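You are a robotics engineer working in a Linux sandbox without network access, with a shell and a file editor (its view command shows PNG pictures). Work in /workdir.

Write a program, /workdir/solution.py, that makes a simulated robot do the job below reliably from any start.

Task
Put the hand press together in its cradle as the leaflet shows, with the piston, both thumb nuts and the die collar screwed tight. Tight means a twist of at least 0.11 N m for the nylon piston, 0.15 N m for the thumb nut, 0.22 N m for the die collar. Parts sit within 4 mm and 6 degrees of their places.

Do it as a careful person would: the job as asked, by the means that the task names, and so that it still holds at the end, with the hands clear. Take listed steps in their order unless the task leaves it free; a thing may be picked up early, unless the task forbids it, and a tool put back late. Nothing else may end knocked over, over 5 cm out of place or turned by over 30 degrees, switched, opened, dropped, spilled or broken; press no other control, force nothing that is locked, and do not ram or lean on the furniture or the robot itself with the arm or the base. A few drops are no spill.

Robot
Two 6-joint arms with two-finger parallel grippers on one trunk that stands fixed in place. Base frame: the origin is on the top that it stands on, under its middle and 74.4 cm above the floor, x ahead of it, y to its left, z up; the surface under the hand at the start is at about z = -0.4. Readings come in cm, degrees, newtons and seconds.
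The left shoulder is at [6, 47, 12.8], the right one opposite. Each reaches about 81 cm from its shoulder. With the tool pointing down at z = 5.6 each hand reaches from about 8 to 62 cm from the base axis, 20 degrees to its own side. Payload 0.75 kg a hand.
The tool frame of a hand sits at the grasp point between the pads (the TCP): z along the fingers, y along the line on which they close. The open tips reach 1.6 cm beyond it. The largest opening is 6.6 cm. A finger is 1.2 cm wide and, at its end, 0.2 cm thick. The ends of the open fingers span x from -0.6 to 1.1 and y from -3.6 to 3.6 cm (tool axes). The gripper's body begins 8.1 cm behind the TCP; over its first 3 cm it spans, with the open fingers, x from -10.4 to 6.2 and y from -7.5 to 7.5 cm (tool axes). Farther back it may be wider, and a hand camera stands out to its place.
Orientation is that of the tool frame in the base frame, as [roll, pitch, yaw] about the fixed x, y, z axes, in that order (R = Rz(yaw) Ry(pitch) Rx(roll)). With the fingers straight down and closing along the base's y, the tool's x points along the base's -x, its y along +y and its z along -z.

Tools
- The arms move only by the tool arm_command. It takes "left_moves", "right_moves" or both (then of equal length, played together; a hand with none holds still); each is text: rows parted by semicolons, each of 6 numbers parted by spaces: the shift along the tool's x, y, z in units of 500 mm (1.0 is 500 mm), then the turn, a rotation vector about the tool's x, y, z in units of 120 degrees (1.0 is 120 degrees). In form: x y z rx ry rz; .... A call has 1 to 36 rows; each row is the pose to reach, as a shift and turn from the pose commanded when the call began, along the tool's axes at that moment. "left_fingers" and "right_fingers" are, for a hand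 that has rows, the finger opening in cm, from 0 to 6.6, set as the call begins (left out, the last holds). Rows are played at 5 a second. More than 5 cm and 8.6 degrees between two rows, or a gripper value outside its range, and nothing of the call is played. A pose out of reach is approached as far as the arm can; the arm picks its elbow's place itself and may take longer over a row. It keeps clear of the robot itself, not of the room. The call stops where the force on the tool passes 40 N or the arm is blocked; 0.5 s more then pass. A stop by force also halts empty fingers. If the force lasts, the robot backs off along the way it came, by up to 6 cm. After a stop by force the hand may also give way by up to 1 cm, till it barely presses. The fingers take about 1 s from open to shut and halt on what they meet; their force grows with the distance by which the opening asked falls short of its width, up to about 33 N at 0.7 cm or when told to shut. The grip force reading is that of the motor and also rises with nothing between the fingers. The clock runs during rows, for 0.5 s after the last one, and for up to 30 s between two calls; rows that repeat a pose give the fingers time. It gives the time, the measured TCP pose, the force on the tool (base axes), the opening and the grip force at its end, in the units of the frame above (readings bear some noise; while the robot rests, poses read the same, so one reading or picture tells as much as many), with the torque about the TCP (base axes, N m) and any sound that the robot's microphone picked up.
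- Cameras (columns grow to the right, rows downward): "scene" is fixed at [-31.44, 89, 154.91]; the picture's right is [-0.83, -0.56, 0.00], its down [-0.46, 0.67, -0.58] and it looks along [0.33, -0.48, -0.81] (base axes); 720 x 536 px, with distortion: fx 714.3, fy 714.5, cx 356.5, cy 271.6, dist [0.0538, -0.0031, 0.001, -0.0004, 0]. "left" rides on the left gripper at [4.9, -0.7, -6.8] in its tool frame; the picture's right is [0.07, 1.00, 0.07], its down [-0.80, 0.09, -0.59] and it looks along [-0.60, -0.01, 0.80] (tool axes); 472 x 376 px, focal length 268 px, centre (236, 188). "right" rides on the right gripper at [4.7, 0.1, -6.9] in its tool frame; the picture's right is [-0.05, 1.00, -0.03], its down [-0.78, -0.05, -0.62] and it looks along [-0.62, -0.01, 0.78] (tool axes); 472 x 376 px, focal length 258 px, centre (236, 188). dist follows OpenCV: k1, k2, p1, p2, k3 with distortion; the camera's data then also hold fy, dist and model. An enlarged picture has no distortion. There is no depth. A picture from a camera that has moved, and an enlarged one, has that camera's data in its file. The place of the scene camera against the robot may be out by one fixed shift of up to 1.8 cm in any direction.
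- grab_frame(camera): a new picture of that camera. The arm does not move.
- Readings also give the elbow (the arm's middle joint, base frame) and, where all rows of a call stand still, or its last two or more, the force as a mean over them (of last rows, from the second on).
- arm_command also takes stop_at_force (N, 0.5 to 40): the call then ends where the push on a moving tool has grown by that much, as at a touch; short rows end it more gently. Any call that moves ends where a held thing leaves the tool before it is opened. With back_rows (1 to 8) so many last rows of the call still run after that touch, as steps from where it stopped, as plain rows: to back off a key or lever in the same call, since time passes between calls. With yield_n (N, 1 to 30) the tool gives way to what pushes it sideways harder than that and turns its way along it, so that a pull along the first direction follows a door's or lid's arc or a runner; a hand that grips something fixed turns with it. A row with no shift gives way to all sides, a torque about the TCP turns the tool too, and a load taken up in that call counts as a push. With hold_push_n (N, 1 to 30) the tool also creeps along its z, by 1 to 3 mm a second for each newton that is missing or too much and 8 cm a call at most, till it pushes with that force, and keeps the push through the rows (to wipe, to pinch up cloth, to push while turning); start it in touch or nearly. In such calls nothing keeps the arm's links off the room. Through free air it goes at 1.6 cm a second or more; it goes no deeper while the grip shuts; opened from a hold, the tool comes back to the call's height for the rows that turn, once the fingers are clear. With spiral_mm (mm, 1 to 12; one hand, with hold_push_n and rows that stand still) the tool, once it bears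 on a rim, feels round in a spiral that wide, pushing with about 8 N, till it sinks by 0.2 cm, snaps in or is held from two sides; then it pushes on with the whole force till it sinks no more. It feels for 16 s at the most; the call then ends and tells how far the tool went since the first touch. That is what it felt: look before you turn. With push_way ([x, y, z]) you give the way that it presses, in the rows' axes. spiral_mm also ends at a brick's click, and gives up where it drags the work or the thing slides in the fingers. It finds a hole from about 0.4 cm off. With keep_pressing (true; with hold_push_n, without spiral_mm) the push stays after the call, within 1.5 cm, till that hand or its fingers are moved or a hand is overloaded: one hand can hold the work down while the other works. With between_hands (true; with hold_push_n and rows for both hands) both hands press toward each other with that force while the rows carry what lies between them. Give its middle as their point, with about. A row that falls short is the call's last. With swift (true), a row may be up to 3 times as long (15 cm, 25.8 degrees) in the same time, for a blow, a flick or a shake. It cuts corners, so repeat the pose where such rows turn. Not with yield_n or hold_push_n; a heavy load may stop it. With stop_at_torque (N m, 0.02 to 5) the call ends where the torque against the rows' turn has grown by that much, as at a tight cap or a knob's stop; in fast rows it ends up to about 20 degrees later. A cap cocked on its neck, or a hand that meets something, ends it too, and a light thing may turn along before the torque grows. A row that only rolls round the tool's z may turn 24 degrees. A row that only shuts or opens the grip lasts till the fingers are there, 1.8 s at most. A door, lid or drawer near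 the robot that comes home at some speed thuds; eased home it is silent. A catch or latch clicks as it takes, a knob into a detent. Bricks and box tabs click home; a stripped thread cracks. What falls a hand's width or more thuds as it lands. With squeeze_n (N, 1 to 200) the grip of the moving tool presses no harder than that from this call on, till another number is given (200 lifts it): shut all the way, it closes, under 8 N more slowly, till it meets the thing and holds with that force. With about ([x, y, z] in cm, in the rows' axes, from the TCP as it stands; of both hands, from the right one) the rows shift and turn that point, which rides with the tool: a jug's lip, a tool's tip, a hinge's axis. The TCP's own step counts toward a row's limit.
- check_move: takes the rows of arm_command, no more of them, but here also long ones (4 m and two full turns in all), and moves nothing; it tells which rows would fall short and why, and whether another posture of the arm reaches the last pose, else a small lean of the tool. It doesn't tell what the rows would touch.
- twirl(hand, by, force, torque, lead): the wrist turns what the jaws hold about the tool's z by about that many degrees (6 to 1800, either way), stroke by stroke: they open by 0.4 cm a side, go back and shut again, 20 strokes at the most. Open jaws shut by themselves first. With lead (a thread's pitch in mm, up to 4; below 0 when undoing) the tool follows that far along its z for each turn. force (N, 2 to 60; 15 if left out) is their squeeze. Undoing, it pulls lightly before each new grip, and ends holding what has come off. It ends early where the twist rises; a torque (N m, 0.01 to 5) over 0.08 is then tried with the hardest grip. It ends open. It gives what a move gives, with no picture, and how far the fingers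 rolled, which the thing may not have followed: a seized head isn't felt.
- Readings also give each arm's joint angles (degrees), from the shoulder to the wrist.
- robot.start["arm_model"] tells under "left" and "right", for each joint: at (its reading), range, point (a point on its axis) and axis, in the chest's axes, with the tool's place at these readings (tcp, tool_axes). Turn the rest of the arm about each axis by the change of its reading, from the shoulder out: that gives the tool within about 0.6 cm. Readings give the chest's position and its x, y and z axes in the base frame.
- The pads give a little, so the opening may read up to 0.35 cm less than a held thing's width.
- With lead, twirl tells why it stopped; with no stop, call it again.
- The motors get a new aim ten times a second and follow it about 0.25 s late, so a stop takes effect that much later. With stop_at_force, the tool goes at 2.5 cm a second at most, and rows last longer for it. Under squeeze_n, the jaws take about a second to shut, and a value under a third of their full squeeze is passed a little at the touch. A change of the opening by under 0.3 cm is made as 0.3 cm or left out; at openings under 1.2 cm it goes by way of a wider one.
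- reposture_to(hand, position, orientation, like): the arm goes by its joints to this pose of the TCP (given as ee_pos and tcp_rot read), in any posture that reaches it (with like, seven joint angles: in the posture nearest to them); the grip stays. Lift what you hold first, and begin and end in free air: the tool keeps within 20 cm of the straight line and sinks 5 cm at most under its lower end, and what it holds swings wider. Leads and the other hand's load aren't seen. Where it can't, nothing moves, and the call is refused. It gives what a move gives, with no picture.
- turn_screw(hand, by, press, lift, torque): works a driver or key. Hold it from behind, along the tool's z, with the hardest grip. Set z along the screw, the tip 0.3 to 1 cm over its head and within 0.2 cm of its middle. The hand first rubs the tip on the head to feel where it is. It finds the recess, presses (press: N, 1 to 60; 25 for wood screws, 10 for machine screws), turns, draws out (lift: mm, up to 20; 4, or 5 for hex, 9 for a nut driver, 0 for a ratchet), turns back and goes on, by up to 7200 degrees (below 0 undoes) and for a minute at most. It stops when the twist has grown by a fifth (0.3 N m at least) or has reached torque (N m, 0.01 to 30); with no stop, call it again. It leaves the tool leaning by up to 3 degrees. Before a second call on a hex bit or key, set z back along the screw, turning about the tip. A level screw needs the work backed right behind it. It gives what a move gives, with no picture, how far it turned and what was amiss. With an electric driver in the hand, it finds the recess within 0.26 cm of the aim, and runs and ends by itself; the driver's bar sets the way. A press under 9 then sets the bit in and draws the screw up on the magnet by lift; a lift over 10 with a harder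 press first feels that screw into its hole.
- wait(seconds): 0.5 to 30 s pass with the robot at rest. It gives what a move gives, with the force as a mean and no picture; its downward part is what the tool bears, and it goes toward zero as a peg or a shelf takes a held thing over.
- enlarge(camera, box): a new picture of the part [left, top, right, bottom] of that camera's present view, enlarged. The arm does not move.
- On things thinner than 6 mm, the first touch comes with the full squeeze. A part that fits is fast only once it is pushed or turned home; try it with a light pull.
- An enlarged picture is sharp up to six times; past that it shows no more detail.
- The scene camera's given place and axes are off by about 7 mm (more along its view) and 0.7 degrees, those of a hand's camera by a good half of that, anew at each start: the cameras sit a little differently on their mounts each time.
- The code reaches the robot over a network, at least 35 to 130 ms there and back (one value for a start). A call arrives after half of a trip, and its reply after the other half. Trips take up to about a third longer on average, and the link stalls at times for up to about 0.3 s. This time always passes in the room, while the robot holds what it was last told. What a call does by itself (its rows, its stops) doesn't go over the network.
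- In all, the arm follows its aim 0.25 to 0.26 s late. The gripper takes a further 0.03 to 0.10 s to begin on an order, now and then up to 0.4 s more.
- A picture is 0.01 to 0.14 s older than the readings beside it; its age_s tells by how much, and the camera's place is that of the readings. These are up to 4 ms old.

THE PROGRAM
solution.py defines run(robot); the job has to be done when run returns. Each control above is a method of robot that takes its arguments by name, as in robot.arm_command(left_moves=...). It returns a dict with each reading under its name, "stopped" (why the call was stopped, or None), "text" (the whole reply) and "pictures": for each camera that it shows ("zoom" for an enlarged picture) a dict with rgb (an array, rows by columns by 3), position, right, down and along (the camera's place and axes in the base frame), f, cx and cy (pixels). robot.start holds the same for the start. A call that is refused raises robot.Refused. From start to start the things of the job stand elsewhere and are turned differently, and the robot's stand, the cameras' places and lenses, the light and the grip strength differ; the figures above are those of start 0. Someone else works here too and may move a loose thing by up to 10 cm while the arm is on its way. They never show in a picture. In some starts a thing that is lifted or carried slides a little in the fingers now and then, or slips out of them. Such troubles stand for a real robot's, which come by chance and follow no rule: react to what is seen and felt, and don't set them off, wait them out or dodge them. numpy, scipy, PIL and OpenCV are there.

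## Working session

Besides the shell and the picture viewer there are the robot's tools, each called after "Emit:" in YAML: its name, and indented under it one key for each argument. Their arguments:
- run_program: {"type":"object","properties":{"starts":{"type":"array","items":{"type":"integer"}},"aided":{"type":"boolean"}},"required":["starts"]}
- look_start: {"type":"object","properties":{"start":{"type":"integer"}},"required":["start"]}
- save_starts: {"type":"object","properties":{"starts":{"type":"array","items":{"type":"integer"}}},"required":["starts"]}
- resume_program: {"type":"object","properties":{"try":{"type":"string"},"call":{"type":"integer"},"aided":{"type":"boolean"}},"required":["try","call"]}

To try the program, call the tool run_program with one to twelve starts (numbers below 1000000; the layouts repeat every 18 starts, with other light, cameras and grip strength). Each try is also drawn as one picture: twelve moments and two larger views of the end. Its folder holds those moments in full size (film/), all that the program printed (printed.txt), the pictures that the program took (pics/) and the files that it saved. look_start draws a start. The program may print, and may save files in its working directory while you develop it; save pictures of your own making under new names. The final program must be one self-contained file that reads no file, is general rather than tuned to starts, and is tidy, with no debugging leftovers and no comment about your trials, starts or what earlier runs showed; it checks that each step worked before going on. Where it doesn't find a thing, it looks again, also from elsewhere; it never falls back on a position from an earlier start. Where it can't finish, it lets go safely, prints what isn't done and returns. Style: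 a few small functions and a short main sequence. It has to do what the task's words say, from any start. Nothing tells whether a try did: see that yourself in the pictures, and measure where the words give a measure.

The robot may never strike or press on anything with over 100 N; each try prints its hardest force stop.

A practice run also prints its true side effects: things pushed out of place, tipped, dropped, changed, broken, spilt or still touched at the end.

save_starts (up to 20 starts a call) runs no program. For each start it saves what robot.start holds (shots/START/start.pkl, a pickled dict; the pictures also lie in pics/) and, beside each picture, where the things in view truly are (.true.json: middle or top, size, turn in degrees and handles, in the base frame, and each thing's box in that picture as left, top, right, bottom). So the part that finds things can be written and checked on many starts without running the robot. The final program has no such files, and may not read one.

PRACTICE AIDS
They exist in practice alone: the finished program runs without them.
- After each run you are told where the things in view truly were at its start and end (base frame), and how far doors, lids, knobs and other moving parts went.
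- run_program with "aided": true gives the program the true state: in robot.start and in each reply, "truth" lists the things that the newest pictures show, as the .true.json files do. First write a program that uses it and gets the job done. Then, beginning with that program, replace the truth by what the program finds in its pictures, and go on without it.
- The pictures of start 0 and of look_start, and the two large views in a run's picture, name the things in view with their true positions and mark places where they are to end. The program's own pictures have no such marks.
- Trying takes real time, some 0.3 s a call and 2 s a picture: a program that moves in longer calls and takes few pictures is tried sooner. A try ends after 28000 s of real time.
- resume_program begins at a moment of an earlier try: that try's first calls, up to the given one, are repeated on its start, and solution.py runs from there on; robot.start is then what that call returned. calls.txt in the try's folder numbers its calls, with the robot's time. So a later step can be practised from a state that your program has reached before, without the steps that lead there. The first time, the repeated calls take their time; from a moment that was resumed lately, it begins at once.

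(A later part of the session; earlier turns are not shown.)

```bash
cd /workdir && cat src/10_* src/20_* src/30_*
```

```text
"""Puts the hand press together in its cradle.

Lengths are in cm and angles in degrees; a pose is a 4 x 4 matrix in the base frame.
The arms first calibrate themselves on pictures of the bench. Every part is then found,
and measured again in the hand, by fitting its edges to the hand cameras' pictures.
"""
import itertools

import cv2
import numpy as np
from numpy.linalg import inv, norm
from scipy.ndimage import map_coordinates
from scipy.optimize import least_squares
from scipy.spatial import ConvexHull
from scipy.spatial.transform import Rotation

UP = np.array([0.0, 0.0, 1.0])
DOWN = np.diag([-1.0, 1.0, -1.0])


class Trouble(Exception):
    """A step did not work out."""


# ---------------------------------------------------------------- geometry

def pose(place=(0, 0, 0), turn=np.eye(3)):
    T = np.eye(4)
    T[:3, :3], T[:3, 3] = turn, place
    return T


def rot(vector):
    return cv2.Rodrigues(np.radians(np.asarray(vector, float)))[0]


def rx(angle):
    return rot([angle, 0, 0])


def ry(angle):
    return rot([0, angle, 0])


def rz(angle):
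    return rot([0, 0, angle])


def rotvec(T):
    return Rotation.from_matrix(T[:3, :3]).as_rotvec(degrees=True)


def unit(v):
    return np.asarray(v, float) / (norm(v, axis=-1, keepdims=True) + 1e-12)


def apply(T, points):
    return np.asarray(points, float) @ T[:3, :3].T + T[:3, 3]


def moved(T, shift=(0, 0, 0), turn=(0, 0, 0), about=None):
    """The pose turned about a point (its own origin by default) and shifted, in base axes."""
    about = T[:3, 3] if about is None else about
    R = rot(turn)
    return pose(about + shift - R @ about, R) @ T


def raised(T, height):
    return moved(T, UP * height)


def line(A, B, pace):
    """Poses from A to B, at most pace apart."""
    shift, turn = B[:3, 3] - A[:3, 3], rotvec(B @ inv(A))
    count = int(np.clip(np.ceil(max(norm(shift) / pace, norm(turn) / 6)), 1, 35))
    return [moved(A, shift * k, turn * k) for k in np.linspace(0, 1, count + 1)]


def gap(A, B, lever=6):
    """How far two poses are apart, with their turn counted at the end of a lever."""
    return max(norm(A[:3, 3] - B[:3, 3]), lever * np.radians(norm(rotvec(A @ inv(B)))))


def heading(v):
    return np.degrees(np.arctan2(v[1], v[0]))


def wrapped(angle, period=360):
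    return (angle + period / 2) % period - period / 2


def tilt(T):
    return np.degrees(np.arccos(np.clip(T[2, 2], -1, 1)))


def swing(a, b):
    """The rotation vector that takes direction a to direction b."""
    axis = np.cross(a, b)
    return unit(axis) * np.degrees(np.arctan2(norm(axis), a @ b))


# ---------------------------------------------------------------- shapes

def circle(r, z, x=0.0, y=0.0):
    a = np.linspace(0, 2 * np.pi, 28 if r > 0.6 else 12, endpoint=False)
    return np.c_[x + r * np.cos(a), y + r * np.sin(a), np.full(len(a), z)]


def rod(r, low, high, x=0.0, y=0.0):
    return np.vstack([circle(r, low, x, y), circle(r, high, x, y)])


def pin(r, low, high, chamfer, x=0.0):
    return np.vstack([rod(r, low, high - 2 * chamfer, x), circle(r - chamfer, high, x)])


def slab(half_outline, low, high):
    return np.array([(x, s * y, z) for x, y in half_outline for s in (1, -1) for z in (low, high)])


def pair(piece, mirror=(-1, 1, 1)):
    return [piece, piece * mirror]


class Shape:
    """Convex pieces and the rims of their holes (points, piece, facing), with edge samples."""

    def __init__(self, pieces, rims=(), spacing=0.25):
        self.pieces, self.corners = pieces, np.vstack(pieces)
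        self.middle, self.half = (self.corners.max(0) + self.corners.min(0)) / 2, np.ptp(self.corners, axis=0) / 2
        self.planes, edges = [], []
        for k, points in enumerate(pieces):
            hull = ConvexHull(points)
            normals = hull.equations[:, :3]
            self.planes.append(np.unique(hull.equations.round(5), axis=0))
            for f, (corners, others) in enumerate(zip(hull.simplices, hull.neighbors)):
                edges += [np.r_[points[corners[c - 1]], points[corners[c - 2]], normals[f], normals[g], k, 0]
                          for c, g in enumerate(others) if g > f and normals[f] @ normals[g] < 0.9999]
        for points, k, facing in rims:
            edges += [np.r_[a, b, UP * facing, UP * facing, k, 1]
                      for a, b in zip(points, np.roll(points, 1, axis=0))]
        edges = np.array(edges)
        length = norm(edges[:, 3:6] - edges[:, :3], axis=1)
        count = np.maximum(1, np.round(length / spacing)).astype(int)
        share = np.concatenate([(np.arange(n) + 0.5) / n for n in count])[:, None]
        start, end, self.side_a, self.side_b, flags = np.hsplit(np.repeat(edges, count, axis=0), [3, 6, 9, 12])
        self.points = start + share * (end - start)
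        self.along = unit(end - start)
        self.length = np.repeat(length / count, count)
        self.piece = flags[:, 0]
        self.sharp = ((self.side_a * self.side_b).sum(1) < 0.85) | (flags[:, 1] > 0)

    def hides(self, eye, points, own=-1, margin=0.01):
        hidden = np.zeros(len(points), bool)
        for k, planes in enumerate(self.planes):
            a = planes[:, :3] @ eye + planes[:, 3] - margin
            b = points @ planes[:, :3].T + planes[:, 3] - margin
            t = a / (a - b + 1e-12)
            enter = np.where(a > 0, np.where(b > 0, 2, t), 0).max(1)
            leave = np.where((a <= 0) & (b > 0), t, 1).min(1)
            hidden |= (enter < leave) & (own != k)
        return hidden

    def visible(self, eye):
        """Indices of the samples that show as edges from this point."""
        sight = unit(eye - self.points)
        a, b = (self.side_a * sight).sum(1), (self.side_b * sight).sum(1)
        k = np.flatnonzero((a * b < 0) | (self.sharp & (a > 0.05) & (b > 0.05)))
        return k[~self.hides(eye, self.points[k], self.piece[k])]

    def distance(self, points):
        return np.min([(points @ p[:, :3].T + p[:, 3]).max(-1) for p in self.planes], axis=0)


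BAR = 1.24
BAR_PIECES = [slab([(-7.06, 1.27), (-1.98, 3.2), (1.98, 3.2), (7.06, 1.27)], 0, BAR),
              *pair(slab([(7.06, 1.27), (8.49, 1.05)], 0, BAR)),
              *pair(slab([(8.49, 1.05), (13.39, 1.05), (13.68, 0.76)], 0, BAR))]
POST = np.array([(x, y, z) for x in (10.95, 13.02)
                 for y, z in ((1.17, 2.74), (2.49, 2.74), (2.49, 9.08), (1.44, 9.08), (1.17, 8.35))])
END_STOP = np.vstack([slab([(13.82, 1.89), (14.96, 1.89)], 2.74, 5.15),
                      slab([(14.08, 1.89), (14.96, 1.89)], 5.15, 5.87)])
STUD_X = 4.9
SHAPES = {
    "cradle": Shape([slab([(-15.6, 5.2), (15.6, 5.2)], 0, 0.42), slab([(-15.08, 4.22), (15.08, 4.22)], 0.42, 2.74),
                     *pair(POST), *pair(POST * (1, -1, 1)), *pair(END_STOP),
                     *pair(slab([(10.95, 1.17), (13.02, 1.17)], 2.74, 4.16))], spacing=0.5),
    "pale bar": Shape(BAR_PIECES + [rod(0.32, BAR, 2.5)], spacing=0.35),
    "dark bar": Shape(BAR_PIECES, [(circle(r, BAR, x), 0, 1) for r, x in ((1.53, 0), (0.35, STUD_X), (0.35, -STUD_X))],
                      spacing=0.35),
    "piston": Shape([rod(1.62, 0, 1.28), pin(1.08, 1.28, 6.6, 0.16)], [(circle(0.38, 0), 0, -1)]),
    "barrel": Shape([slab([(-5.93, 0.75), (-1.12, 2.07), (1.12, 2.07), (5.93, 0.75)], 0, 0.3),
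                     pin(1.46, 0.3, 6.22, 0.1), *pair(pin(0.29, 0.3, 2.72, 0.11, STUD_X))],
                    [(circle(1.16, 6.22), 1, 1), (circle(1.16, 0), 0, -1)]),
    "nut": Shape([rod(0.7, 0, 0.45), rod(1.07, 0.45, 1.49)], [(circle(0.31, 1.49), 1, 1), (circle(0.31, 0), 0, -1)]),
    "die": Shape([rod(1.05, 0, 0.49), rod(1.42, 0.49, 0.87), rod(1.02, 0.87, 1.4)]),
    "collar": Shape([rod(1.92, 0, 1.58)], [(circle(1.1, 1.58), 0, 1), (circle(1.47, 0), 0, -1)]),
    "board": Shape([slab([(-11.35, 9.95), (11.35, 9.95)], 0, 0.78), rod(0.8, 0.78, 2.3, -1.8, 5), rod(0.27, 0.78, 2.3, 8.1, 5)],
                   spacing=0.5),
    "rack": Shape([slab([(-18.5, 14), (18.5, 14)], 0, 1.4)], spacing=9),
    "robot": Shape([rod(5.5, 0, 3), rod(3, 3, 60), *pair(rod(6, 0, 20, 6, 47), (1, -1, 1)),
                    *pair(slab([(-9, 9), (14.5, 9)], -1, -0.3) + (0, 47, 0), (1, -1, 1))], spacing=9),
    "leaflet": Shape([np.array([(x, y, z) for x in (-21, 21) for y, z in ((-9.65, 0), (5.5, 0), (5.5, 26.5))])], spacing=1),
}
TINTS = {"barrel": (0.25, 0.25, -0.5), "collar": (0.5, 0.5, -1), "nut": (0.5, 0.5, -1), "piston": (-1.5, 0, 1.7),
         "die": (-1.5, 0, 1.5), "pale bar": (0.1, 0.1, 0.1), "dark bar": (-0.4, -0.4, 0)}
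LEVEL = ("cradle", "board", "leaflet")
ROUND = ("piston", "nut", "die", "collar")
FINGER = Shape([np.array([(x, y, 1.58) for x in (-0.17, 0.85) for y in (0, 0.2)]
                         + [(-1.55, 0, -6), (2.65, 0, -6), (-2.9, 2.1, -4.7), (2.9, 2.1, -4.7)])], spacing=0.4)
PALM = np.vstack([np.mgrid[x0:x1:4j, -y:y:(2 + int(y)) * 1j, z0:z1:3j].reshape(3, -1).T for x0, x1, y, z0, z1 in (
    (-2.2, 2.2, 7.5, -9.6, -6.8), (-4, 2.5, 3.3, -22, -9.6), (4.2, 6.2, 1, -9, -6.9), (-11.5, -6, 3.6, -14.3, -9.5))])
FINGER_OUTLINE = np.vstack([np.linspace((-0.2, 0, 1.45), (-0.98, 0, -3), 8),
                            np.linspace((-0.05, 0, 1.58), (0.75, 0, 1.58), 6),
                            np.linspace((0.89, 0.25, 1.3), (1.63, 0.98, -1.6), 8)])


# ---------------------------------------------------------------- arms and cameras

JOINTS = [0, 1, 3, 4, 5, 6]
WIDE = 6.6


def camera_pose(picture):
    axes = np.c_[picture["right"], picture["down"], picture["along"]]
    return pose(picture["position"], Rotation.from_matrix(axes).as_matrix())


def rows_for(steps):
    return "; ".join(" ".join(f"{v:.6f}" for v in np.r_[T[:3, 3] / 50, rotvec(T) / 120]) for T in steps)


def finger_poses(tool, opening):
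    return [tool @ pose((0, side * opening / 2, 0), np.diag([1, side, 1])) for side in (1, -1)]


class View:
    """A hand camera's picture with the true poses of the camera and the tool."""

    def __init__(self, arm, picture, rgb):
        self.arm, self.joints, self.opening, self.rgb = arm, arm.joints, arm.opening, rgb
        self.read = camera_pose(picture) @ inv(arm.given_mount)
        f = picture["f"]
        self.lens = np.array([[f, 0, picture["cx"] - 0.5], [0, f, picture["cy"] - 0.5], [0, 0, 1]])
        self.locate()

    def locate(self):
        self.tool = self.arm.correction(self.joints) @ self.read
        self.camera = self.tool @ self.arm.mount
        self.eye = self.camera[:3, 3]
        self.matrix = self.lens @ inv(self.camera)[:3]

    def project(self, points):
        p = points @ self.matrix[:, :3].T + self.matrix[:, 3]
        return p[..., :2] / np.maximum(p[..., 2:], 0.5)

    def shows(self, points):
        """Which points lie in the picture and not behind a finger."""
        u = self.project(points)
        shown = (u > 3).all(1) & (u < np.array(self.rgb.shape[1::-1]) - 4).all(1)
        for T in finger_poses(self.tool, self.opening):
            shown &= ~FINGER.hides(apply(inv(T), self.eye), apply(inv(T), points), margin=0.08)
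        return shown

    def flattened(self, image, corner, cell, size):
        """The image laid on a level grid that begins at corner, and where it is valid."""
        H = self.matrix @ np.array([[cell, 0, corner[0]], [0, cell, corner[1]], [0, 0, corner[2]], [0, 0, 1]])
        clear = np.ones(self.rgb.shape[:2], np.uint8)
        for T in finger_poses(self.tool, self.opening):
            outline = cv2.convexHull(self.project(apply(T, FINGER.points)).astype(np.int32))
            cv2.fillConvexPoly(clear, outline, 0)
            cv2.polylines(clear, [outline], True, 0, 16)
        flat, valid = (cv2.warpPerspective(a, H, size, flags=cv2.INTER_LINEAR | cv2.WARP_INVERSE_MAP)
                       for a in (image, clear))
        ahead = H[2, 0] * np.arange(size[0]) + H[2, 1] * np.arange(size[1])[:, None] + H[2, 2] > 1
        return flat, (valid > 0) & ahead


class Arm:
    """One arm. Its joints and its camera are not quite where they read; `errors` holds by how much.

    `load` is the thing in its hand and `held` is that thing's pose as seen from the tool.
    """

    def __init__(self, robot, side):
        self.robot, self.side = robot, side
        self.sign = 1 if side == "left" else -1
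        model, chest = robot.start["arm_model"][side], np.array(robot.start["chest position"])
        self.rest, self.limits = np.array(model["at"])[JOINTS], np.array(model["range"])[JOINTS]
        self.axes, self.pivots = unit(np.array(model["axis"])[JOINTS]), np.array(model["point"])[JOINTS] + chest
        self.rest_tool = pose(model["tcp"] + chest, Rotation.from_matrix(np.transpose(model["tool_axes"])).as_matrix())
        self.wrist_point = apply(inv(self.rest_tool), self.pivots[4])
        self.span = norm(self.pivots[2] - self.pivots[1]) + norm(self.pivots[4] - self.pivots[2])
        self.errors, self.load, self.held = np.zeros(12), None, None
        self.take(robot.start)
        picture = robot.start["pictures"][side]
        self.given_mount = inv(self.read) @ camera_pose(picture)
        self.focal, self.frame = picture["f"], np.array(picture["rgb"].shape[1::-1])

    def take(self, reply):
        angles = Rotation.from_euler("xyz", reply[self.side + "_tcp_rot"], degrees=True)
        self.read = pose(reply[self.side + "_ee_pos"], angles.as_matrix())
        self.joints = np.array(reply[self.side + "_joint angles"])[JOINTS]
        self.opening, self.wrist = reply[self.side + "_opening"], -self.sign * self.joints[5]
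        self.push = reply[self.side + "_ft_force"][2]
        self.twist = -self.read[:3, 2] @ reply[self.side + "_torque"]

    @property
    def tool(self):
        return self.correction(self.joints) @ self.read

    @property
    def mount(self):
        return pose(self.errors[6:9], rot(self.errors[9:])) @ self.given_mount

    def bearing(self, point):
        return heading(point - self.pivots[0])

    def chain(self, joints):
        T, axes, pivots = np.eye(4), [], []
        for axis, pivot, angle in zip(self.axes, self.pivots, joints - self.rest):
            axes.append(T[:3, :3] @ axis)
            pivots.append(apply(T, pivot))
            T = T @ moved(np.eye(4), turn=axis * angle, about=pivot)
        return T @ self.rest_tool, np.array(axes), np.array(pivots)

    def correction(self, joints):
        """From the tool pose that is read to the true one."""
        return self.chain(joints + self.errors[:6])[0] @ inv(self.chain(joints)[0])

    def solve(self, target, spare=8):
        """Joint readings for a true tool pose, or None if it is out of reach."""
        if norm(apply(target, self.wrist_point) - self.pivots[1]) > self.span:
            return None
        bearing = self.bearing(target[:3, 3])
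        joints = np.array([-self.sign * bearing, 0, 90, 0, 90, self.sign * wrapped(heading(-target[:3, 0]) - bearing)])
        for _ in range(25):
            T, axes, pivots = self.chain(joints)
            miss = np.r_[target[:3, 3] - T[:3, 3], 0.3 * rotvec(target @ inv(T))]
            if norm(miss) < 0.003:
                joints -= self.errors[:6]
                inside = (joints > self.limits[:, 0] + spare) & (joints < self.limits[:, 1] - spare)
                return joints if inside.all() and joints[4] > 15 else None
            J = np.r_[np.radians(np.cross(axes, T[:3, 3] - pivots)).T, 0.3 * axes.T]
            step = np.linalg.solve(J.T @ J + 1e-4 * np.eye(6), J.T @ miss)
            joints += step * min(1, 25 / abs(step).max())
        return None

    def allows(self, target):
        """Whether the tool can be at this pose without coming too near the robot's own body."""
        step = inv(self.read) @ self.reading_for(raised(target, -0.5))
        return "no clear posture" not in self.robot.check_move(**{self.side + "_moves": rows_for([step])})["text"]

    def play(self, steps, opening=None, **options):
        """One arm command; the steps are poses as seen from the tool."""
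        if opening is not None:
            options[self.side + "_fingers"] = float(np.clip(opening, 0, WIDE))
        reply = self.robot.arm_command(**{self.side + "_moves": rows_for(steps)}, **options)
        self.take(reply)
        if self.load:
            self.load.pose = self.tool @ self.held
        if reply["stopped"] and (self.load or "left the tool" not in reply["stopped"]):
            raise Trouble(f"the {self.side} arm was stopped: {reply['stopped']}")

    def reading_for(self, target):
        joints = self.solve(target, spare=0)
        return inv(self.correction(self.joints if joints is None else joints)) @ target

    def follow(self, poses, opening=None):
        """Along true tool poses, taking the first one for where the tool is."""
        first, *rest = map(self.reading_for, poses)
        self.play([inv(first) @ T for T in rest + rest[-1:]], opening)

    def move(self, target, opening=None, pace=2.0):
        self.follow(line(self.tool, target, pace), opening)

    def settle(self, target, tolerance):
        """The soft joints stop short, so the rest of the way is asked for again."""
        for _ in range(5):
            if gap(self.tool, target) > tolerance:
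                self.move(target, pace=0.8)

    def roll(self, angle, pace=20):
        count = int(abs(angle) / pace) + 1
        self.play([pose(turn=rz(angle * min(1, k / count))) for k in range(1, count + 3)])

    def route(self, start, end):
        """The tool poses on the way between two sets of joint readings."""
        count = int(2 + max(abs(end - start)[:3].max() / 3, (abs(end - start)[3:].sum() + abs(end - start)[0]) / 7))
        return [self.chain(start + k * (end - start))[0] for k in np.linspace(0, 1, count)]

    def travel(self, joints, opening=None):
        """Through free air to these joint readings."""
        poses = self.route(self.joints, joints)
        for k in range(0, len(poses) - 1, 24):
            steps = [inv(poses[k]) @ T for T in poses[k + 1:k + 25]]
            self.play(steps + steps[-1:], opening)

    def grip(self, opening, squeeze=200):
        self.play([np.eye(4)] * 4, opening, squeeze_n=squeeze)

    def picture(self, box):
        return self.robot.enlarge(camera=self.side, box=[float(b) for b in box])["pictures"]["zoom"]

    def wide_view(self):
        """The whole field of view at twice the sharpness."""
        w, h = self.frame // 2
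        tiles = [[self.picture((i * w, j * h, i * w + w, j * h + h)) for i in (0, 1)] for j in (0, 1)]
        return View(self, tiles[0][0], np.vstack([np.hstack([t["rgb"] for t in row]) for row in tiles]))

    def view_of(self, thing):
        if thing.radius > 10:
            return self.wide_view()
        p = apply(inv(self.tool @ self.mount), thing.middle)
        half = self.frame / 2 * np.clip(self.focal * (0.8 * thing.radius + 1) / max(p[2], 1) / (self.frame[1] / 2), 1 / 6, 1)
        middle = np.clip(self.frame / 2 + self.focal * p[:2] / max(p[2], 1), half, self.frame - half)
        picture = self.picture(np.r_[middle - half, middle + half])
        return View(self, picture, picture["rgb"])
```

```bash
cd /workdir && cat src/75_* src/80_*
```

```text
# ---------------------------------------------------------------- handling

def check_load(arm):
    """Measures how the part sits in the hand, and returns by how much that has changed."""
    part = arm.load
    if arm.opening < width(part) - 0.6:
        raise Trouble(f"the {part.name} is not in the {arm.side} hand")
    view, pad = arm.view_of(part), arm.tool @ pose((PAD_X, 0, GRIPS[part.name][2]))
    seen = fit(part, [view], [0.15, 0.05, 0.1, 0.7, 4, 1, 0.001], [0.6, 0.4, 0.2, 0.15, 0.15], frame=pad)
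    change = norm(seen.pose[:3, 3] - part.pose[:3, 3])
    part.pose, part.match, arm.held = seen.pose, seen.match, inv(arm.tool) @ seen.pose
    return change


def sink(arm, depth, give=0.7):
    """Slowly straight down, by this much or till the tool is held up; then takes the pressure off."""
    start, lag = arm.tool[2, 3], 0
    while (left := depth - start + arm.tool[2, 3]) > 0.05 and lag < give and arm.push < 31:
        before, step = arm.tool, np.clip(left, 0.15, 0.6)
        arm.follow(line(before, raised(before, -step), 0.2))
        lag += step - before[2, 3] + arm.tool[2, 3]
    if lag > 0.4:
        arm.move(raised(arm.tool, lag), pace=0.8)


def home_in(arm, target, tip, tolerance=0.05):
    """Comes down to a tool pose, again and again with a corrected aim, till this point of the tool is in place."""
    start = moved(target, 2 * UP + unit(np.cross(UP, target[:3, 3] - arm.pivots[0])))
    run_up = [start] * 2 + line(start, raised(target, 1.6), 0.3) + line(raised(target, 1.6), target, 0.2)
    arm.move(raised(target, 0.6), pace=0.4)
    arm.move(target, pace=0.2)
    for attempt in range(10):
        miss, turn = apply(arm.tool, tip) - apply(target, tip), rotvec(arm.tool @ inv(target))
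        if max(norm(miss[:2]), abs(miss[2]) / 5, abs(turn[2]) / 10) < tolerance * (1 + attempt / 10):
            return
        arm.follow([moved(target, miss * (0.7 if attempt else 0), turn / 2, apply(target, tip))] + run_up)


def pick(bench, arm, part, grip):
    tool = part.pose @ grip
    go(bench, arm, raised(tool, HOVER + 2))
    arm.grip(width(part) + 1)
    arm.settle(raised(tool, HOVER), 0.2)
    seen = measured(bench, part, [arm.view_of(part)])
    if seen.match < 0.8 * SEEN or norm((seen.middle - part.middle)[:2]) > 0.4:
        raise Trouble(f"the {part.name} has moved")
    arm.move(raised(tool, 1), pace=0.4)
    arm.settle(raised(tool, 0.8), 0.12)
    sink(arm, arm.tool[2, 3] - tool[2, 3])
    if gap(arm.tool, tool) > 0.5:
        raise Trouble(f"the fingers did not get round the {part.name}")
    arm.grip(0)
    arm.load, arm.held = part, inv(arm.tool) @ part.pose
    arm.held[1, 3] -= (arm.held @ grip)[1, 3]
    withdraw(bench, arm)
    check_load(arm)


def release(bench, arm):
    part, arm.load = arm.load, None
    arm.grip(max(arm.opening, width(part)) + 0.8)
    withdraw(bench, arm)


def set_down(bench, arm, taker, suits):
    """Leaves the part in the hand on the bare bench."""
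    part = arm.load
    place = free_place(bench, arm, taker, part, inv(arm.held), suits)
    if place is None:
        raise Trouble(f"there is no place for the {part.name}")
    go(bench, arm, raised(place @ inv(arm.held), HOVER + 0.5))
    check_load(arm)
    arm.move(raised(place @ inv(arm.held), 1), pace=0.4)
    sink(arm, part.pose[2, 3] - place[2, 3] + 0.4)
    release(bench, arm)
    if tilt(place) < 45:
        upright = resting(part.name, part.size, rz(heading(part.pose[:3, 0])), bench.table).pose
        part.pose = moved(upright, part.middle * (1, 1, 0))


def lower(bench, arm, step, nudge):
    """Tries to bring the part in the hand down onto its seat, and tells whether it went on."""
    seats = ranked(step.seats(), lambda seat: seat_strain(bench, arm, step, seat, inv(arm.held)))
    if not seats:
        raise Trouble(f"the {step.part.name} sits too awkwardly in the hand")
    aim = moved(seats[0], np.r_[nudge, step.entry + 0.4])
    go(bench, arm, raised(aim @ inv(arm.held), HOVER - 0.4))
    check_load(arm)
    home_in(arm, aim @ inv(arm.held), arm.held[:3, 3])
    if check_load(arm) > 0.1:
        return False
    for height in sorted({max(step.entry - 1.5, step.rest), step.rest}, reverse=True):
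        sink(arm, step.height() - height + 0.15)
        check_load(arm)
        if step.height() > height + 0.35:
            return False
    return True


def ease_on(arm):
    """Circles with a loose grip, so that a tight hole finds the rim under it."""
    arm.grip(0, squeeze=4)
    arm.follow([moved(arm.tool, 0.4 * np.sin(np.pi * k / 32) * rz(45 * k)[:, 0]) for k in range(33)])


def square_up(arm, place):
    """Turns the part in the hand about its own axis, and levels it, to suit its place."""
    for _ in range(3):
        check_load(arm)
        T = arm.load.pose
        turn = rotvec(place @ inv(T))
        rise = np.cross(np.radians(turn), arm.tool[:3, 3] - T[:3, 3])[2]
        if abs(turn[2]) < 0.6 and abs(rise) < 0.25:
            return
        arm.settle(moved(arm.tool, UP * rise, UP * turn, T[:3, 3]), 0.06 + arm.load.radius / 200)


def mount(bench, arm, step):
    part = step.part
    for nudge in ((0, 0), (0, 0), (0.13, 0), (-0.13, 0), (0, 0.13), (0, -0.13)):
        if lower(bench, arm, step, nudge):
            place = min((raised(seat, step.rest) for seat in step.seats()), key=lambda T: gap(T, part.pose))
            if step.push_fit:
                ease_on(arm)
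            if step.push_fit or part.name == "barrel":
                square_up(arm, place)
            release(bench, arm)
            part.pose = place
            return
    raise Trouble(f"the {part.name} does not go on")


def press_home(bench, arm, step):
    """Pushes the bar down with a fingertip on either side of the barrel."""
    bar = step.part
    yaw = arm.bearing(bar.middle) + wrapped(heading(bar.pose[:3, 1]) - arm.bearing(bar.middle), 180)
    tool = pose(bar.outer((0, 0, BAR)), rz(yaw) @ DOWN) @ pose((-PAD_X, 0, -2))
    go(bench, arm, raised(tool, 2))
    home_in(arm, tool, (PAD_X, 0, 1.6), 0.08)
    sink(arm, step.height() + 0.8, give=8)


def tighten(arm, need):
    """Turns on slowly with the hardest grip, and tells whether the twist rose past what is needed."""
    def twist():
        arm.roll(2.9)
        return arm.twist

    idle = np.mean([twist() for _ in range(3)])
    arm.grip(0)
    twists = [0]
    while len(twists) < 20 and min(twists[-2:]) < 1.35 * need + 0.04:
        twists.append(twist() - idle)
    return len(twists) < 20 or np.median(twists[-7:]) > 1.2 * need


def screw(bench, arm, step):
    """Runs the part down its thread stroke by stroke with a light grip, then tightens it."""
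    part, (_, place, depth) = step.part, GRIPS[step.part.name]
    height, clear = step.height(), width(part) + 0.7
    centre = part.outer(place) + UP * (depth - height)
    first, last = -155, 155
    if step.offset[0]:
        # Beside the barrel, the fingers have room only while the gap between them faces it.
        first, last = wrapped(arm.bearing(centre) - heading(step.base.middle - centre), 180) + np.array([-35, 35])
    tool = pose(centre, rz(arm.bearing(centre) - first) @ DOWN)
    go(bench, arm, raised(tool, height + HOVER + 3.5 * bool(step.offset[0])))
    arm.grip(clear)
    arm.move(raised(tool, height + 1.5), pace=0.5)
    arm.move(raised(tool, height + 0.1), pace=0.2)
    while height > -0.5:
        rise = arm.tool[2, 3] - tool[2, 3]
        rise = rise if -0.15 < rise - max(height, 0) < 0.4 else max(height, 0) + 0.1
        arm.settle(moved(tool, UP * rise, UP * (first - arm.wrist)), 0.13)
        try:
            if height <= 0 and tighten(arm, step.torque):
                return
            arm.grip(0, squeeze=6 if height > 0 else 12)
            arm.roll(last - arm.wrist, pace=15)
        finally:
            arm.grip(clear)
        height -= step.pitch * (arm.wrist - first) / 360
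        arm.roll(first - arm.wrist)
    raise Trouble(f"the {part.name} does not come tight")


# ---------------------------------------------------------------- the job

class Step:
    """A part and its seat, which lies at an offset on a base.

    Coming down, the part first touches at the height `entry` above its seat and stops by itself at `rest`.
    """

    def __init__(self, part, base, offset, entry, rest=0.0, pitch=0.0, torque=0.0, push_fit=False, support=None):
        self.part, self.base, self.offset = part, base, np.array(offset)
        self.support, self.engaged = support or base, False
        self.entry, self.rest = entry * part.size, rest * part.size
        self.pitch, self.torque, self.push_fit = pitch, torque, push_fit

    def seats(self):
        """The seated pose, in each of the turns that come to the same."""
        place = self.base.outer(self.offset + UP * self.entry / self.base.size) - UP * self.entry
        turns = range(0, 360, 30 if self.part.name in ROUND else 180)
        return [pose(place, rz(heading(self.base.pose[:3, 0]) + turn)) for turn in turns]

    def height(self):
        return self.part.pose[2, 3] - self.seats()[0][2, 3]

    def within(self, height):
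        """Whether the part sits squarely over its seat, no higher than this."""
        T = inv(self.seats()[0]) @ self.part.pose
        in_line = self.part.name in ROUND or abs(wrapped(heading(T[:3, 0]), 180)) < (4 if self.push_fit and T[2, 3] < 5 else 1.3)
        level = tilt(T) < (8 if self.part.name in ROUND or height > 1 else 3)
        return in_line and level and norm(T[:2, 3]) < 0.35 and -0.35 < T[2, 3] < height

    def begun(self):
        if self.engaged and norm((self.part.pose - self.seats()[0])[:2, 3]) < 1:
            return True
        return self.within(self.rest + 0.4 if self.pitch or self.push_fit else 0.25)


def leaflet_steps(bench):
    cradle, dark, pale, barrel, piston, collar, nut, other_nut, die = bench.parts
    return [Step(pale, cradle, (0, 0, 4.16), entry=4.92),
            Step(piston, pale, (0, 0, BAR), entry=1.26, rest=0.37, pitch=0.11, torque=0.11),
            Step(barrel, pale, (0, 0, BAR + 1.32), entry=5.3),
            Step(dark, barrel, (0, 0, 0.33), entry=5.91, rest=5.7, push_fit=True),
            Step(nut, barrel, (STUD_X, 0, BAR + 0.33), entry=1.18, rest=0.6, pitch=0.08, torque=0.15, support=dark),
            Step(other_nut, barrel, (-STUD_X, 0, BAR + 0.33), entry=1.18, rest=0.6, pitch=0.08, torque=0.15, support=dark),
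            Step(die, barrel, (0, 0, 5.75), entry=0.49, rest=0.2, support=dark),
            Step(collar, die, (0, 0, -0.5), entry=1.9, rest=0.45, pitch=0.15, torque=0.22, support=dark)]


def stage(bench, arm, builder, step):
    """Sets the part where the builder can take it or, failing that, where it can be stood up."""
    part = step.part

    def suits(T):
        if tilt(T) < 45:
            return all(mounting_grip(bench, builder, step, raised(T, height)) is not None for height in (4, 0))
        return any(tilt(resting_poses(bench, part, G)[0][1]) < 45 for G in staging_grips(bench, arm, part, T)[:1])

    find(bench, arm, part)
    allowed = (grip for grip in staging_grips(bench, arm, part, part.pose) if arm.allows(part.pose @ grip))
    for grip in itertools.islice(allowed, 6):
        if free_place(bench, arm, builder, part, grip, suits) is not None:
            pick(bench, arm, part, grip)
            set_down(bench, arm, builder, suits)
            return
    raise Trouble(f"there is no way to take hold of the {part.name}")


def fetch(bench, step):
    """Brings the part to its seat or, where no one grip does that, to a better place on the bench."""
    part, arms = step.part, bench.nearest_arms(step.part)
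    builder = next((arm for spare in (3, 0) for arm in arms for grip in grips(part)
                    if can_mount(bench, arm, step, grip, spare)), None)
    if builder is None:
        raise Trouble(f"neither arm reaches the seat of the {part.name}")
    if mounting_grip(bench, builder, step, part.pose) is None:
        stage(bench, arms[0], builder, step)
        return
    find(bench, builder, step.base)
    find(bench, builder, part)
    grip = mounting_grip(bench, builder, step, part.pose)
    if grip is not None:
        pick(bench, builder, part, grip)
        mount(bench, builder, step)


def finish(bench, step):
    """Presses or screws home a part that has been begun, and tells whether it is then seen in its seat."""
    over = pose(step.part.middle + UP * (step.part.shape.half[2] + 4), DOWN)
    arm = bench.active if bench.active and bench.active.solve(over) is not None else bench.nearest_arms(step.part)[0]
    find(bench, arm, step.part, step.support)
    if step.pitch or step.push_fit:
        if not step.begun():
            return False
        step.engaged = True
        (screw if step.pitch else press_home)(bench, arm, step)
        step.part.pose = raised(step.part.pose, -step.height())
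        find(bench, arm, step.part, step.support)
    return step.within(0.25)


def empty_hands(bench):
    """Sets down whatever a hand still holds."""
    for arm in bench.arms:
        if arm.load:
            arm.grip(0)
            if arm.opening > 0.5:
                set_down(bench, arm, arm, lambda T: True)
            else:
                arm.load.pose[2, 3] = bench.table
                release(bench, arm)


def install(bench, step, troubles):
    for _ in range(12):
        try:
            empty_hands(bench)
            if not step.begun():
                fetch(bench, step)
            if step.begun() and finish(bench, step):
                bench.press.append(step.part)
                return
        except troubles as trouble:
            print(f"{step.part.name}: {trouble}")
    raise Trouble(f"the {step.part.name} could not be fitted")


def run(robot):
    bench, troubles = Bench(robot), (Trouble, robot.Refused)
    try:
        survey(bench)
        for step in leaflet_steps(bench):
            install(bench, step, troubles)
        print("The press is put together.")
    except troubles as trouble:
        left = [part.name for part in bench.parts if part not in bench.press]
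        print(f"Stopped, as {trouble}. Not fitted: {', '.join(left) or 'all parts'}.")
    for tidy_up in (empty_hands, lambda bench: bench.active and park(bench, bench.active)):
        try:
            tidy_up(bench)
        except troubles as trouble:
            print(f"While clearing the hands: {trouble}.")
```

```bash
cd /workdir && cat src/40_* src/50_* src/55_*
```

```text
# ---------------------------------------------------------------- calibration

def log_image(rgb, blur):
    return cv2.GaussianBlur(np.log(rgb.astype(np.float32) + 12), (0, 0), blur)


def bench_marks(view, cell=0.06, size=800):
    """Specks on the bench: their rough places, their rays in the camera, their descriptors."""
    middle = view.eye[:2] + 8 * unit(view.camera[:2, 2])
    corner = np.r_[middle - cell * size / 2, 0]
    flat, valid = view.flattened(log_image(view.rgb, 0.8).mean(2), corner, cell, (size, size))
    detail = np.clip(128 + 600 * (flat - cv2.GaussianBlur(flat, (0, 0), 12)), 0, 255).astype(np.uint8)
    mask = cv2.erode(valid.astype(np.uint8), np.ones((15, 15)))
    keys, descriptors = cv2.SIFT_create(contrastThreshold=0.02).detectAndCompute(detail, mask)
    best = np.argsort([-key.response for key in keys])[:1200]
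    places = corner + cell * np.array([(*keys[k].pt, 0) for k in best]).reshape(-1, 3)
    return places, unit(apply(inv(view.camera), places)), descriptors[best] if len(best) else None


def shared_marks(views):
    """Rows of (view, other view, ray, other ray) for specks that two pictures share."""
    marks, rows = [bench_marks(view) for view in views], []
    for i, j in itertools.combinations(range(len(views)), 2):
        (place_i, ray_i, look_i), (place_j, ray_j, look_j) = marks[i], marks[j]
        if norm(views[i].eye - views[j].eye) > 36 or min(len(place_i), len(place_j)) < 20:
            continue
        found = [(a.queryIdx, a.trainIdx) for a, b in cv2.BFMatcher().knnMatch(look_i, look_j, k=2)
                 if a.distance < 0.75 * b.distance and norm(place_i[a.queryIdx] - place_j[a.trainIdx]) < 10]
        if len(found) < 12:
            continue
        a, b = np.transpose(found)
        good = cv2.findHomography(place_i[a, :2], place_j[b, :2], cv2.RANSAC, 0.15)[1].ravel() > 0
        if good.sum() >= 12:
            rows += [np.r_[i, j, ray_i[u], ray_j[v]] for u, v in zip(a[good][:60], b[good][:60])]
    return np.array(rows)


def finger_outline(views):
    """The signed distance in pixels from the outline of the open fingers, which all these pictures share."""
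    grey = np.percentile([cv2.cvtColor(view.rgb, cv2.COLOR_RGB2GRAY) for view in views], 65, axis=0)
    grey = cv2.GaussianBlur(grey.astype(np.float32), (0, 0), 1)
    near = np.ones((25, 25))
    dark, light = cv2.erode(grey, near), cv2.dilate(grey, near)
    finger = np.where(light - dark > 25, grey < (dark + light) / 2, grey < 70).astype(np.uint8)
    outside, inside = (cv2.distanceTransform(m, cv2.DIST_L2, cv2.DIST_MASK_PRECISE) for m in (1 - finger, finger))
    return cv2.GaussianBlur(np.where(finger, 0.5 - inside, outside - 0.5), (0, 0), 1)


def finger_misses(view, outline):
    points = np.vstack([apply(T, FINGER_OUTLINE) for T in finger_poses(view.tool, view.opening)])
    return map_coordinates(outline, view.project(points).T[::-1], order=1, mode="nearest")


def tamed(misses, tolerance):
    return np.sign(misses) * tolerance * np.sqrt(np.log1p((misses / tolerance) ** 2))


def calibrate(arms, views):
    """Sets the arms' errors so that the pictures agree on the bench top, and returns its height."""
    rows = shared_marks(views)
    if len(rows) < 500:
        raise Trouble("the bench shows too few marks to calibrate the arms")
    i, j = rows[:, :2].T.astype(int)
    own = [[view for view in views if view.arm is arm] for arm in arms]
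    outlines = [finger_outline(v) for v in own]
    usual = np.r_[np.tile([1, 1, 1, 3, 3, 3, 0.5, 0.5, 0.5, 0.4, 0.4, 0.3], len(arms)), 1]

    def misses(x, tolerance):
        for arm, errors in zip(arms, x[:-1].reshape(-1, 12)):
            arm.errors = errors
        for view in views:
            view.locate()
        cameras = np.array([view.camera for view in views])
        spots, ranges = [], 0
        for k, rays in ((i, rows[:, 2:5]), (j, rows[:, 5:8])):
            rays = np.einsum("nab,nb->na", cameras[k, :3, :3], rays)
            reach = (x[-1] - cameras[k, 2, 3]) / rays[:, 2]
            spots.append(cameras[k, :2, 3] + reach[:, None] * rays[:, :2])
            ranges = ranges - reach / rays[:, 2]
        across = unit(np.cross(cameras[j, :3, 3] - cameras[i, :3, 3], rays)[:, :2])
        gap = (spots[1] - spots[0]) * 1000 / ranges[:, None]
        off = np.r_[(gap * across).sum(1), (gap * across[:, ::-1] * (1, -1)).sum(1)]
        fingers = np.concatenate([finger_misses(v[0], outline) for v, outline in zip(own, outlines)])
        return np.r_[tamed(off, tolerance), 3 * tamed(fingers, 2 * tolerance), 3 * x / usual]

    x = np.zeros(len(usual))
    for tolerance in (20, 3, 0.8):
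        x = least_squares(misses, x, args=(tolerance,), max_nfev=15).x
    if np.median(abs(misses(x, 0.8))) > 1:
        raise Trouble("the arms' calibration does not settle")
    return x[-1]


# ---------------------------------------------------------------- fitting shapes to pictures

STEPS = np.arange(-12, 13)


class Thing:
    """A shape at a pose. `match` tells how well its edges showed in the last fit, from 0 to 1."""

    def __init__(self, name, T, size, match=0.0):
        self.name, self.shape, self.pose, self.size, self.match = name, SHAPES[name], T, size, match
        self.radius, self.misses = norm(self.shape.half) * size, 0

    def at(self, T):
        return Thing(self.name, T, self.size, self.match)

    def outer(self, points):
        return apply(self.pose, np.asarray(points) * self.size)

    def inner(self, points):
        return apply(inv(self.pose), points) / self.size

    @property
    def middle(self):
        return self.outer(self.shape.middle)

    def edges(self, view, others):
        """The edge samples that the view shows: their places, directions and lengths."""
        k = self.shape.visible(self.inner(view.eye))
        k = k[view.shows(self.outer(self.shape.points[k]))]
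        for other in others:
            k = k[~other.shape.hides(other.inner(view.eye), other.inner(self.outer(self.shape.points[k])), margin=-0.03)]
        return self.outer(self.shape.points[k]), self.shape.along[k] @ self.pose[:3, :3].T, self.shape.length[k]


def edge_peaks(view, points, along, reach):
    """Searches the picture across each edge. In search steps: the shift per cm, the peaks, their strength."""
    u = view.project(points)
    tangent = unit(view.project(points + 0.01 * along) - u)
    normal = tangent[:, ::-1] * (1, -1)
    depth = points @ view.matrix[2, :3] + view.matrix[2, 3]
    step = max(0.7, reach * view.lens[0, 0] / np.median(depth) / 10)
    low, high = np.maximum(u.min(0) - 16 * step, 0).astype(int), (u.max(0) + 16 * step).astype(int)
    image = log_image(view.rgb[low[1]:high[1], low[0]:high[0]], max(0.7, 0.6 * step))
    lines = (u - low)[:, None] + step * STEPS[:, None] * normal[:, None]
    profile = sum(cv2.remap(image, (lines + step * k * tangent[:, None]).astype(np.float32), None, cv2.INTER_LINEAR,
                            borderMode=cv2.BORDER_REPLICATE) for k in (-1.5, 0, 1.5)) / 3
    slope = norm(profile[:, 2:] - profile[:, :-2], axis=2)
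    before, here, after = slope[:, :-2], slope[:, 1:-1], slope[:, 2:]
    peaks = STEPS[2:-2] + np.clip((after - before) / (4 * here - 2 * before - 2 * after + 1e-6), -0.5, 0.5)
    strength = np.where((here >= before) & (here > after), here ** 2 / (here ** 2 + 0.1 ** 2), 0)
    shift = normal @ view.matrix[:2, :3] - (normal * u).sum(1)[:, None] * view.matrix[2, :3]
    return shift / (depth[:, None] * step), peaks, strength


def fit(thing, views, slack, reaches, others=(), frame=None):
    """The thing moved onto the pictures' edges.

    slack says how far it may plausibly shift, turn and grow, along and about the axes of frame.
    """
    frame = pose(thing.middle) if frame is None else frame
    axes, x, stiffness = frame[:3, :3], np.zeros(7), 1 / np.square(slack)
    now = thing.at(thing.pose)
    for reach in reaches:
        rows, centre = [], frame[:3, 3] + axes @ x[:3]
        for view in views:
            points, along, length = now.edges(view, others)
            if len(points) > 8:
                shift, peaks, strength = edge_peaks(view, points, along, reach)
                J = np.c_[shift @ axes, np.radians(np.cross(points - centre, shift)) @ axes,
                          (shift * (points - now.pose[:3, 3])).sum(1)]
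                rows.append((J, peaks, strength, length))
        if not rows:
            return Thing(thing.name, thing.pose, thing.size)
        J, peaks, strength, length = map(np.concatenate, zip(*rows))
        change = np.zeros(7)
        for spread in (5, 4, 3, 2.5, 2, 1.5, 1.5):
            pull = strength * np.exp(-0.5 * ((peaks - (J @ change)[:, None]) / spread) ** 2)
            total = pull.sum(1) + 1e-9
            weighted = J.T * (length * total / (total + 0.3) / spread)
            change = np.linalg.solve(weighted @ J + np.diag(stiffness),
                                     weighted @ ((pull * peaks).sum(1) / total) - stiffness * x)
        x += change
        now = Thing(thing.name, moved(now.pose, axes @ change[:3], axes @ change[3:6], centre),
                    now.size * (1 + change[6]), np.average(pull.max(1), weights=length))
    return now


# ---------------------------------------------------------------- searching the bench

class Map:
    """What several views agree on, height by height: level edges, as doubled-angle vectors, and colour."""

    def __init__(self, views, low, high, cell):
        self.views, self.low, self.cell = views, np.array(low, float), cell
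        self.size = tuple(int(n) for n in np.subtract(high, low) / cell)
        self.x, self.y = np.meshgrid(*(self.low[k] + cell * np.arange(self.size[k]) for k in (0, 1)))
        self.places = np.c_[self.x.ravel(), self.y.ravel(), np.zeros(self.x.size)]
        self.images = [log_image(view.rgb, 8 * cell).astype(np.float16) for view in views]
        self.levels = {}

    def level(self, height):
        z = 4 * self.cell * round(height / (4 * self.cell))
        if z not in self.levels:
            edges, colours, weights = 0, 0, 0.02
            for view, image in zip(self.views, self.images):
                flat, valid = view.flattened(image.astype(np.float32), np.r_[self.low, z], self.cell, self.size)
                slope = ((cv2.Sobel(flat, -1, 1, 0) + 1j * cv2.Sobel(flat, -1, 0, 1)) ** 2).sum(2)
                slant = np.hypot(self.x - view.eye[0], self.y - view.eye[1]) / (view.eye[2] - z)
                weight = (cv2.erode(valid.astype(np.uint8), np.ones((3, 3))) / (1 + slant ** 2) ** 2).astype(np.float32)
                edges = edges + weight * slope / (abs(slope) + 0.1)
                colours, weights = colours + weight[..., None] * flat, weights + weight
            self.levels[z] = edges / weights, colours / weights[..., None]
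        return self.levels[z]

    def outline_fit(self, thing, cells, free):
        """How well the outline of the thing, seen from above, fits when it is shifted to these cells."""
        k = thing.shape.visible(thing.inner(thing.middle + 60 * UP))
        k = k[thing.outer(thing.shape.points[k])[:, 2] < 8][::1 + len(k) // 120]
        points, along = thing.outer(thing.shape.points[k]), thing.shape.along[k] @ thing.pose[:3, :3].T
        vectors = (-(along[:, 0] - 1j * along[:, 1]) ** 2 * thing.shape.length[k]).astype(np.complex64)
        offsets = np.round(points[:, :2] / self.cell).astype(int) @ (1, self.size[0])
        return sum(vector * self.level(z)[0].take(cells + offset, mode="clip") * free.take(cells + offset, mode="clip")
                   for vector, offset, z in zip(vectors, offsets, points[:, 2])).real / abs(vectors).sum()

    def colour_fit(self, thing):
        """How much each cell stands out from its surroundings in the thing's colour."""
        tint = self.level(thing.middle[2])[1] @ np.float32(TINTS.get(thing.name, (0, 0, 0)))
        return (cv2.GaussianBlur(tint, (0, 0), 5) - cv2.GaussianBlur(tint, (0, 0), 16)).ravel()

    def candidates(self, guesses, known, count=3):
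        """The likeliest few places for a thing, each with its likeliest guesses and a score."""
        taken = np.zeros(self.size[::-1], np.uint8)
        for outline in (other.outer(piece)[:, :2] for other in known for piece in other.shape.pieces):
            cv2.fillConvexPoly(taken, cv2.convexHull(((outline - self.low) / self.cell).astype(np.int32)), 1)
        colour = self.colour_fit(guesses[0]) - taken.ravel()
        cells = np.flatnonzero(colour >= np.sort(colour)[-30000:][0])
        colour, places = np.minimum(colour[cells], 0.3), self.places[cells]
        free = cv2.dilate(taken, np.ones((5, 5))) == 0
        scores = np.array([self.outline_fit(guess, cells, free) for guess in guesses]) + colour
        for _ in range(count):
            best = scores.max(0).argmax()
            distance = norm(places - places[best], axis=1) / self.cell
            local = np.where(distance < 4, scores, -1)
            yield [guesses[k].at(moved(guesses[k].pose, places[local[k].argmax()]))
                   for k in np.argsort(-local.max(1))[:5]], (colour[best] + local.max()) / 2
            scores[:, distance < 10] = -1


def resting(name, size, turn, height):
    """The thing turned like this over the origin, with its lowest point at this height."""
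    shape = SHAPES[name]
    place = -turn @ shape.middle * size
    place[2] = height - size * (shape.corners @ turn[2]).min()
    return Thing(name, pose(place, turn), size)


def guesses_for(name, size, floors):
    """The ways in which a thing may be lying at these heights."""
    def spun(step, tilts=(0,), span=360):
        return [rz(a) @ ry(t) for t in tilts for a in range(0, span, step)]

    turns = {
        "cradle": spun(3, span=180), "pale bar": spun(3, span=180), "dark bar": spun(3, span=180),
        "leaflet": [rz(a) for a in range(-140, -40, 2)],
        "board": [rz(a) for a in range(-160, -20, 3)],
        "barrel": spun(6, span=180) + [turn @ rx(t) for turn in spun(10) for t in (12, 96)],
        "piston": spun(360) + spun(10, (90, 96, 104)),
        "die": spun(360) + spun(30, (20, 38, 55, 90)),
    }.get(name, spun(360, (0, 180)) + spun(30, (20, 38, 90)))
    sizes = [size] if size else [0.92, 0.96, 1.0, 1.04, 1.08]
    return [resting(name, s, turn, floor) for s in sizes for turn in turns for floor in floors]


def nearest_views(views, thing, count):
    share = np.array([view.shows(thing.outer(thing.shape.points[::5])).mean() for view in views])
    distance = np.array([norm(view.eye - thing.middle) for view in views])
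    return [views[k] for k in np.argsort(-share / distance)[:count] if share[k] > 0.2]


def search(name, size, floors, chart, known):
    """The best match on the map for a thing, away from the known ones."""
    slack = ([1, 1, 0.2, 0.3, 0.3, 3] if name in LEVEL else [0.7, 0.7, 0.5, 12, 12, 10]) + [0.001 if size else 0.05]
    reaches = chart.cell * np.array([3, 2.5, 2, 1.3, 1, 0.7])
    found = []
    for guesses, score in chart.candidates(guesses_for(name, size, floors), known):
        views = nearest_views(chart.views, guesses[0], 5)
        found += [(fit(guess, views, slack, reaches), score) for guess in guesses[:1 if name in LEVEL else 5]]
    return max(found, key=lambda f: f[0].match + f[1] + 0.04 * f[0].pose[2, 2])[0]
```

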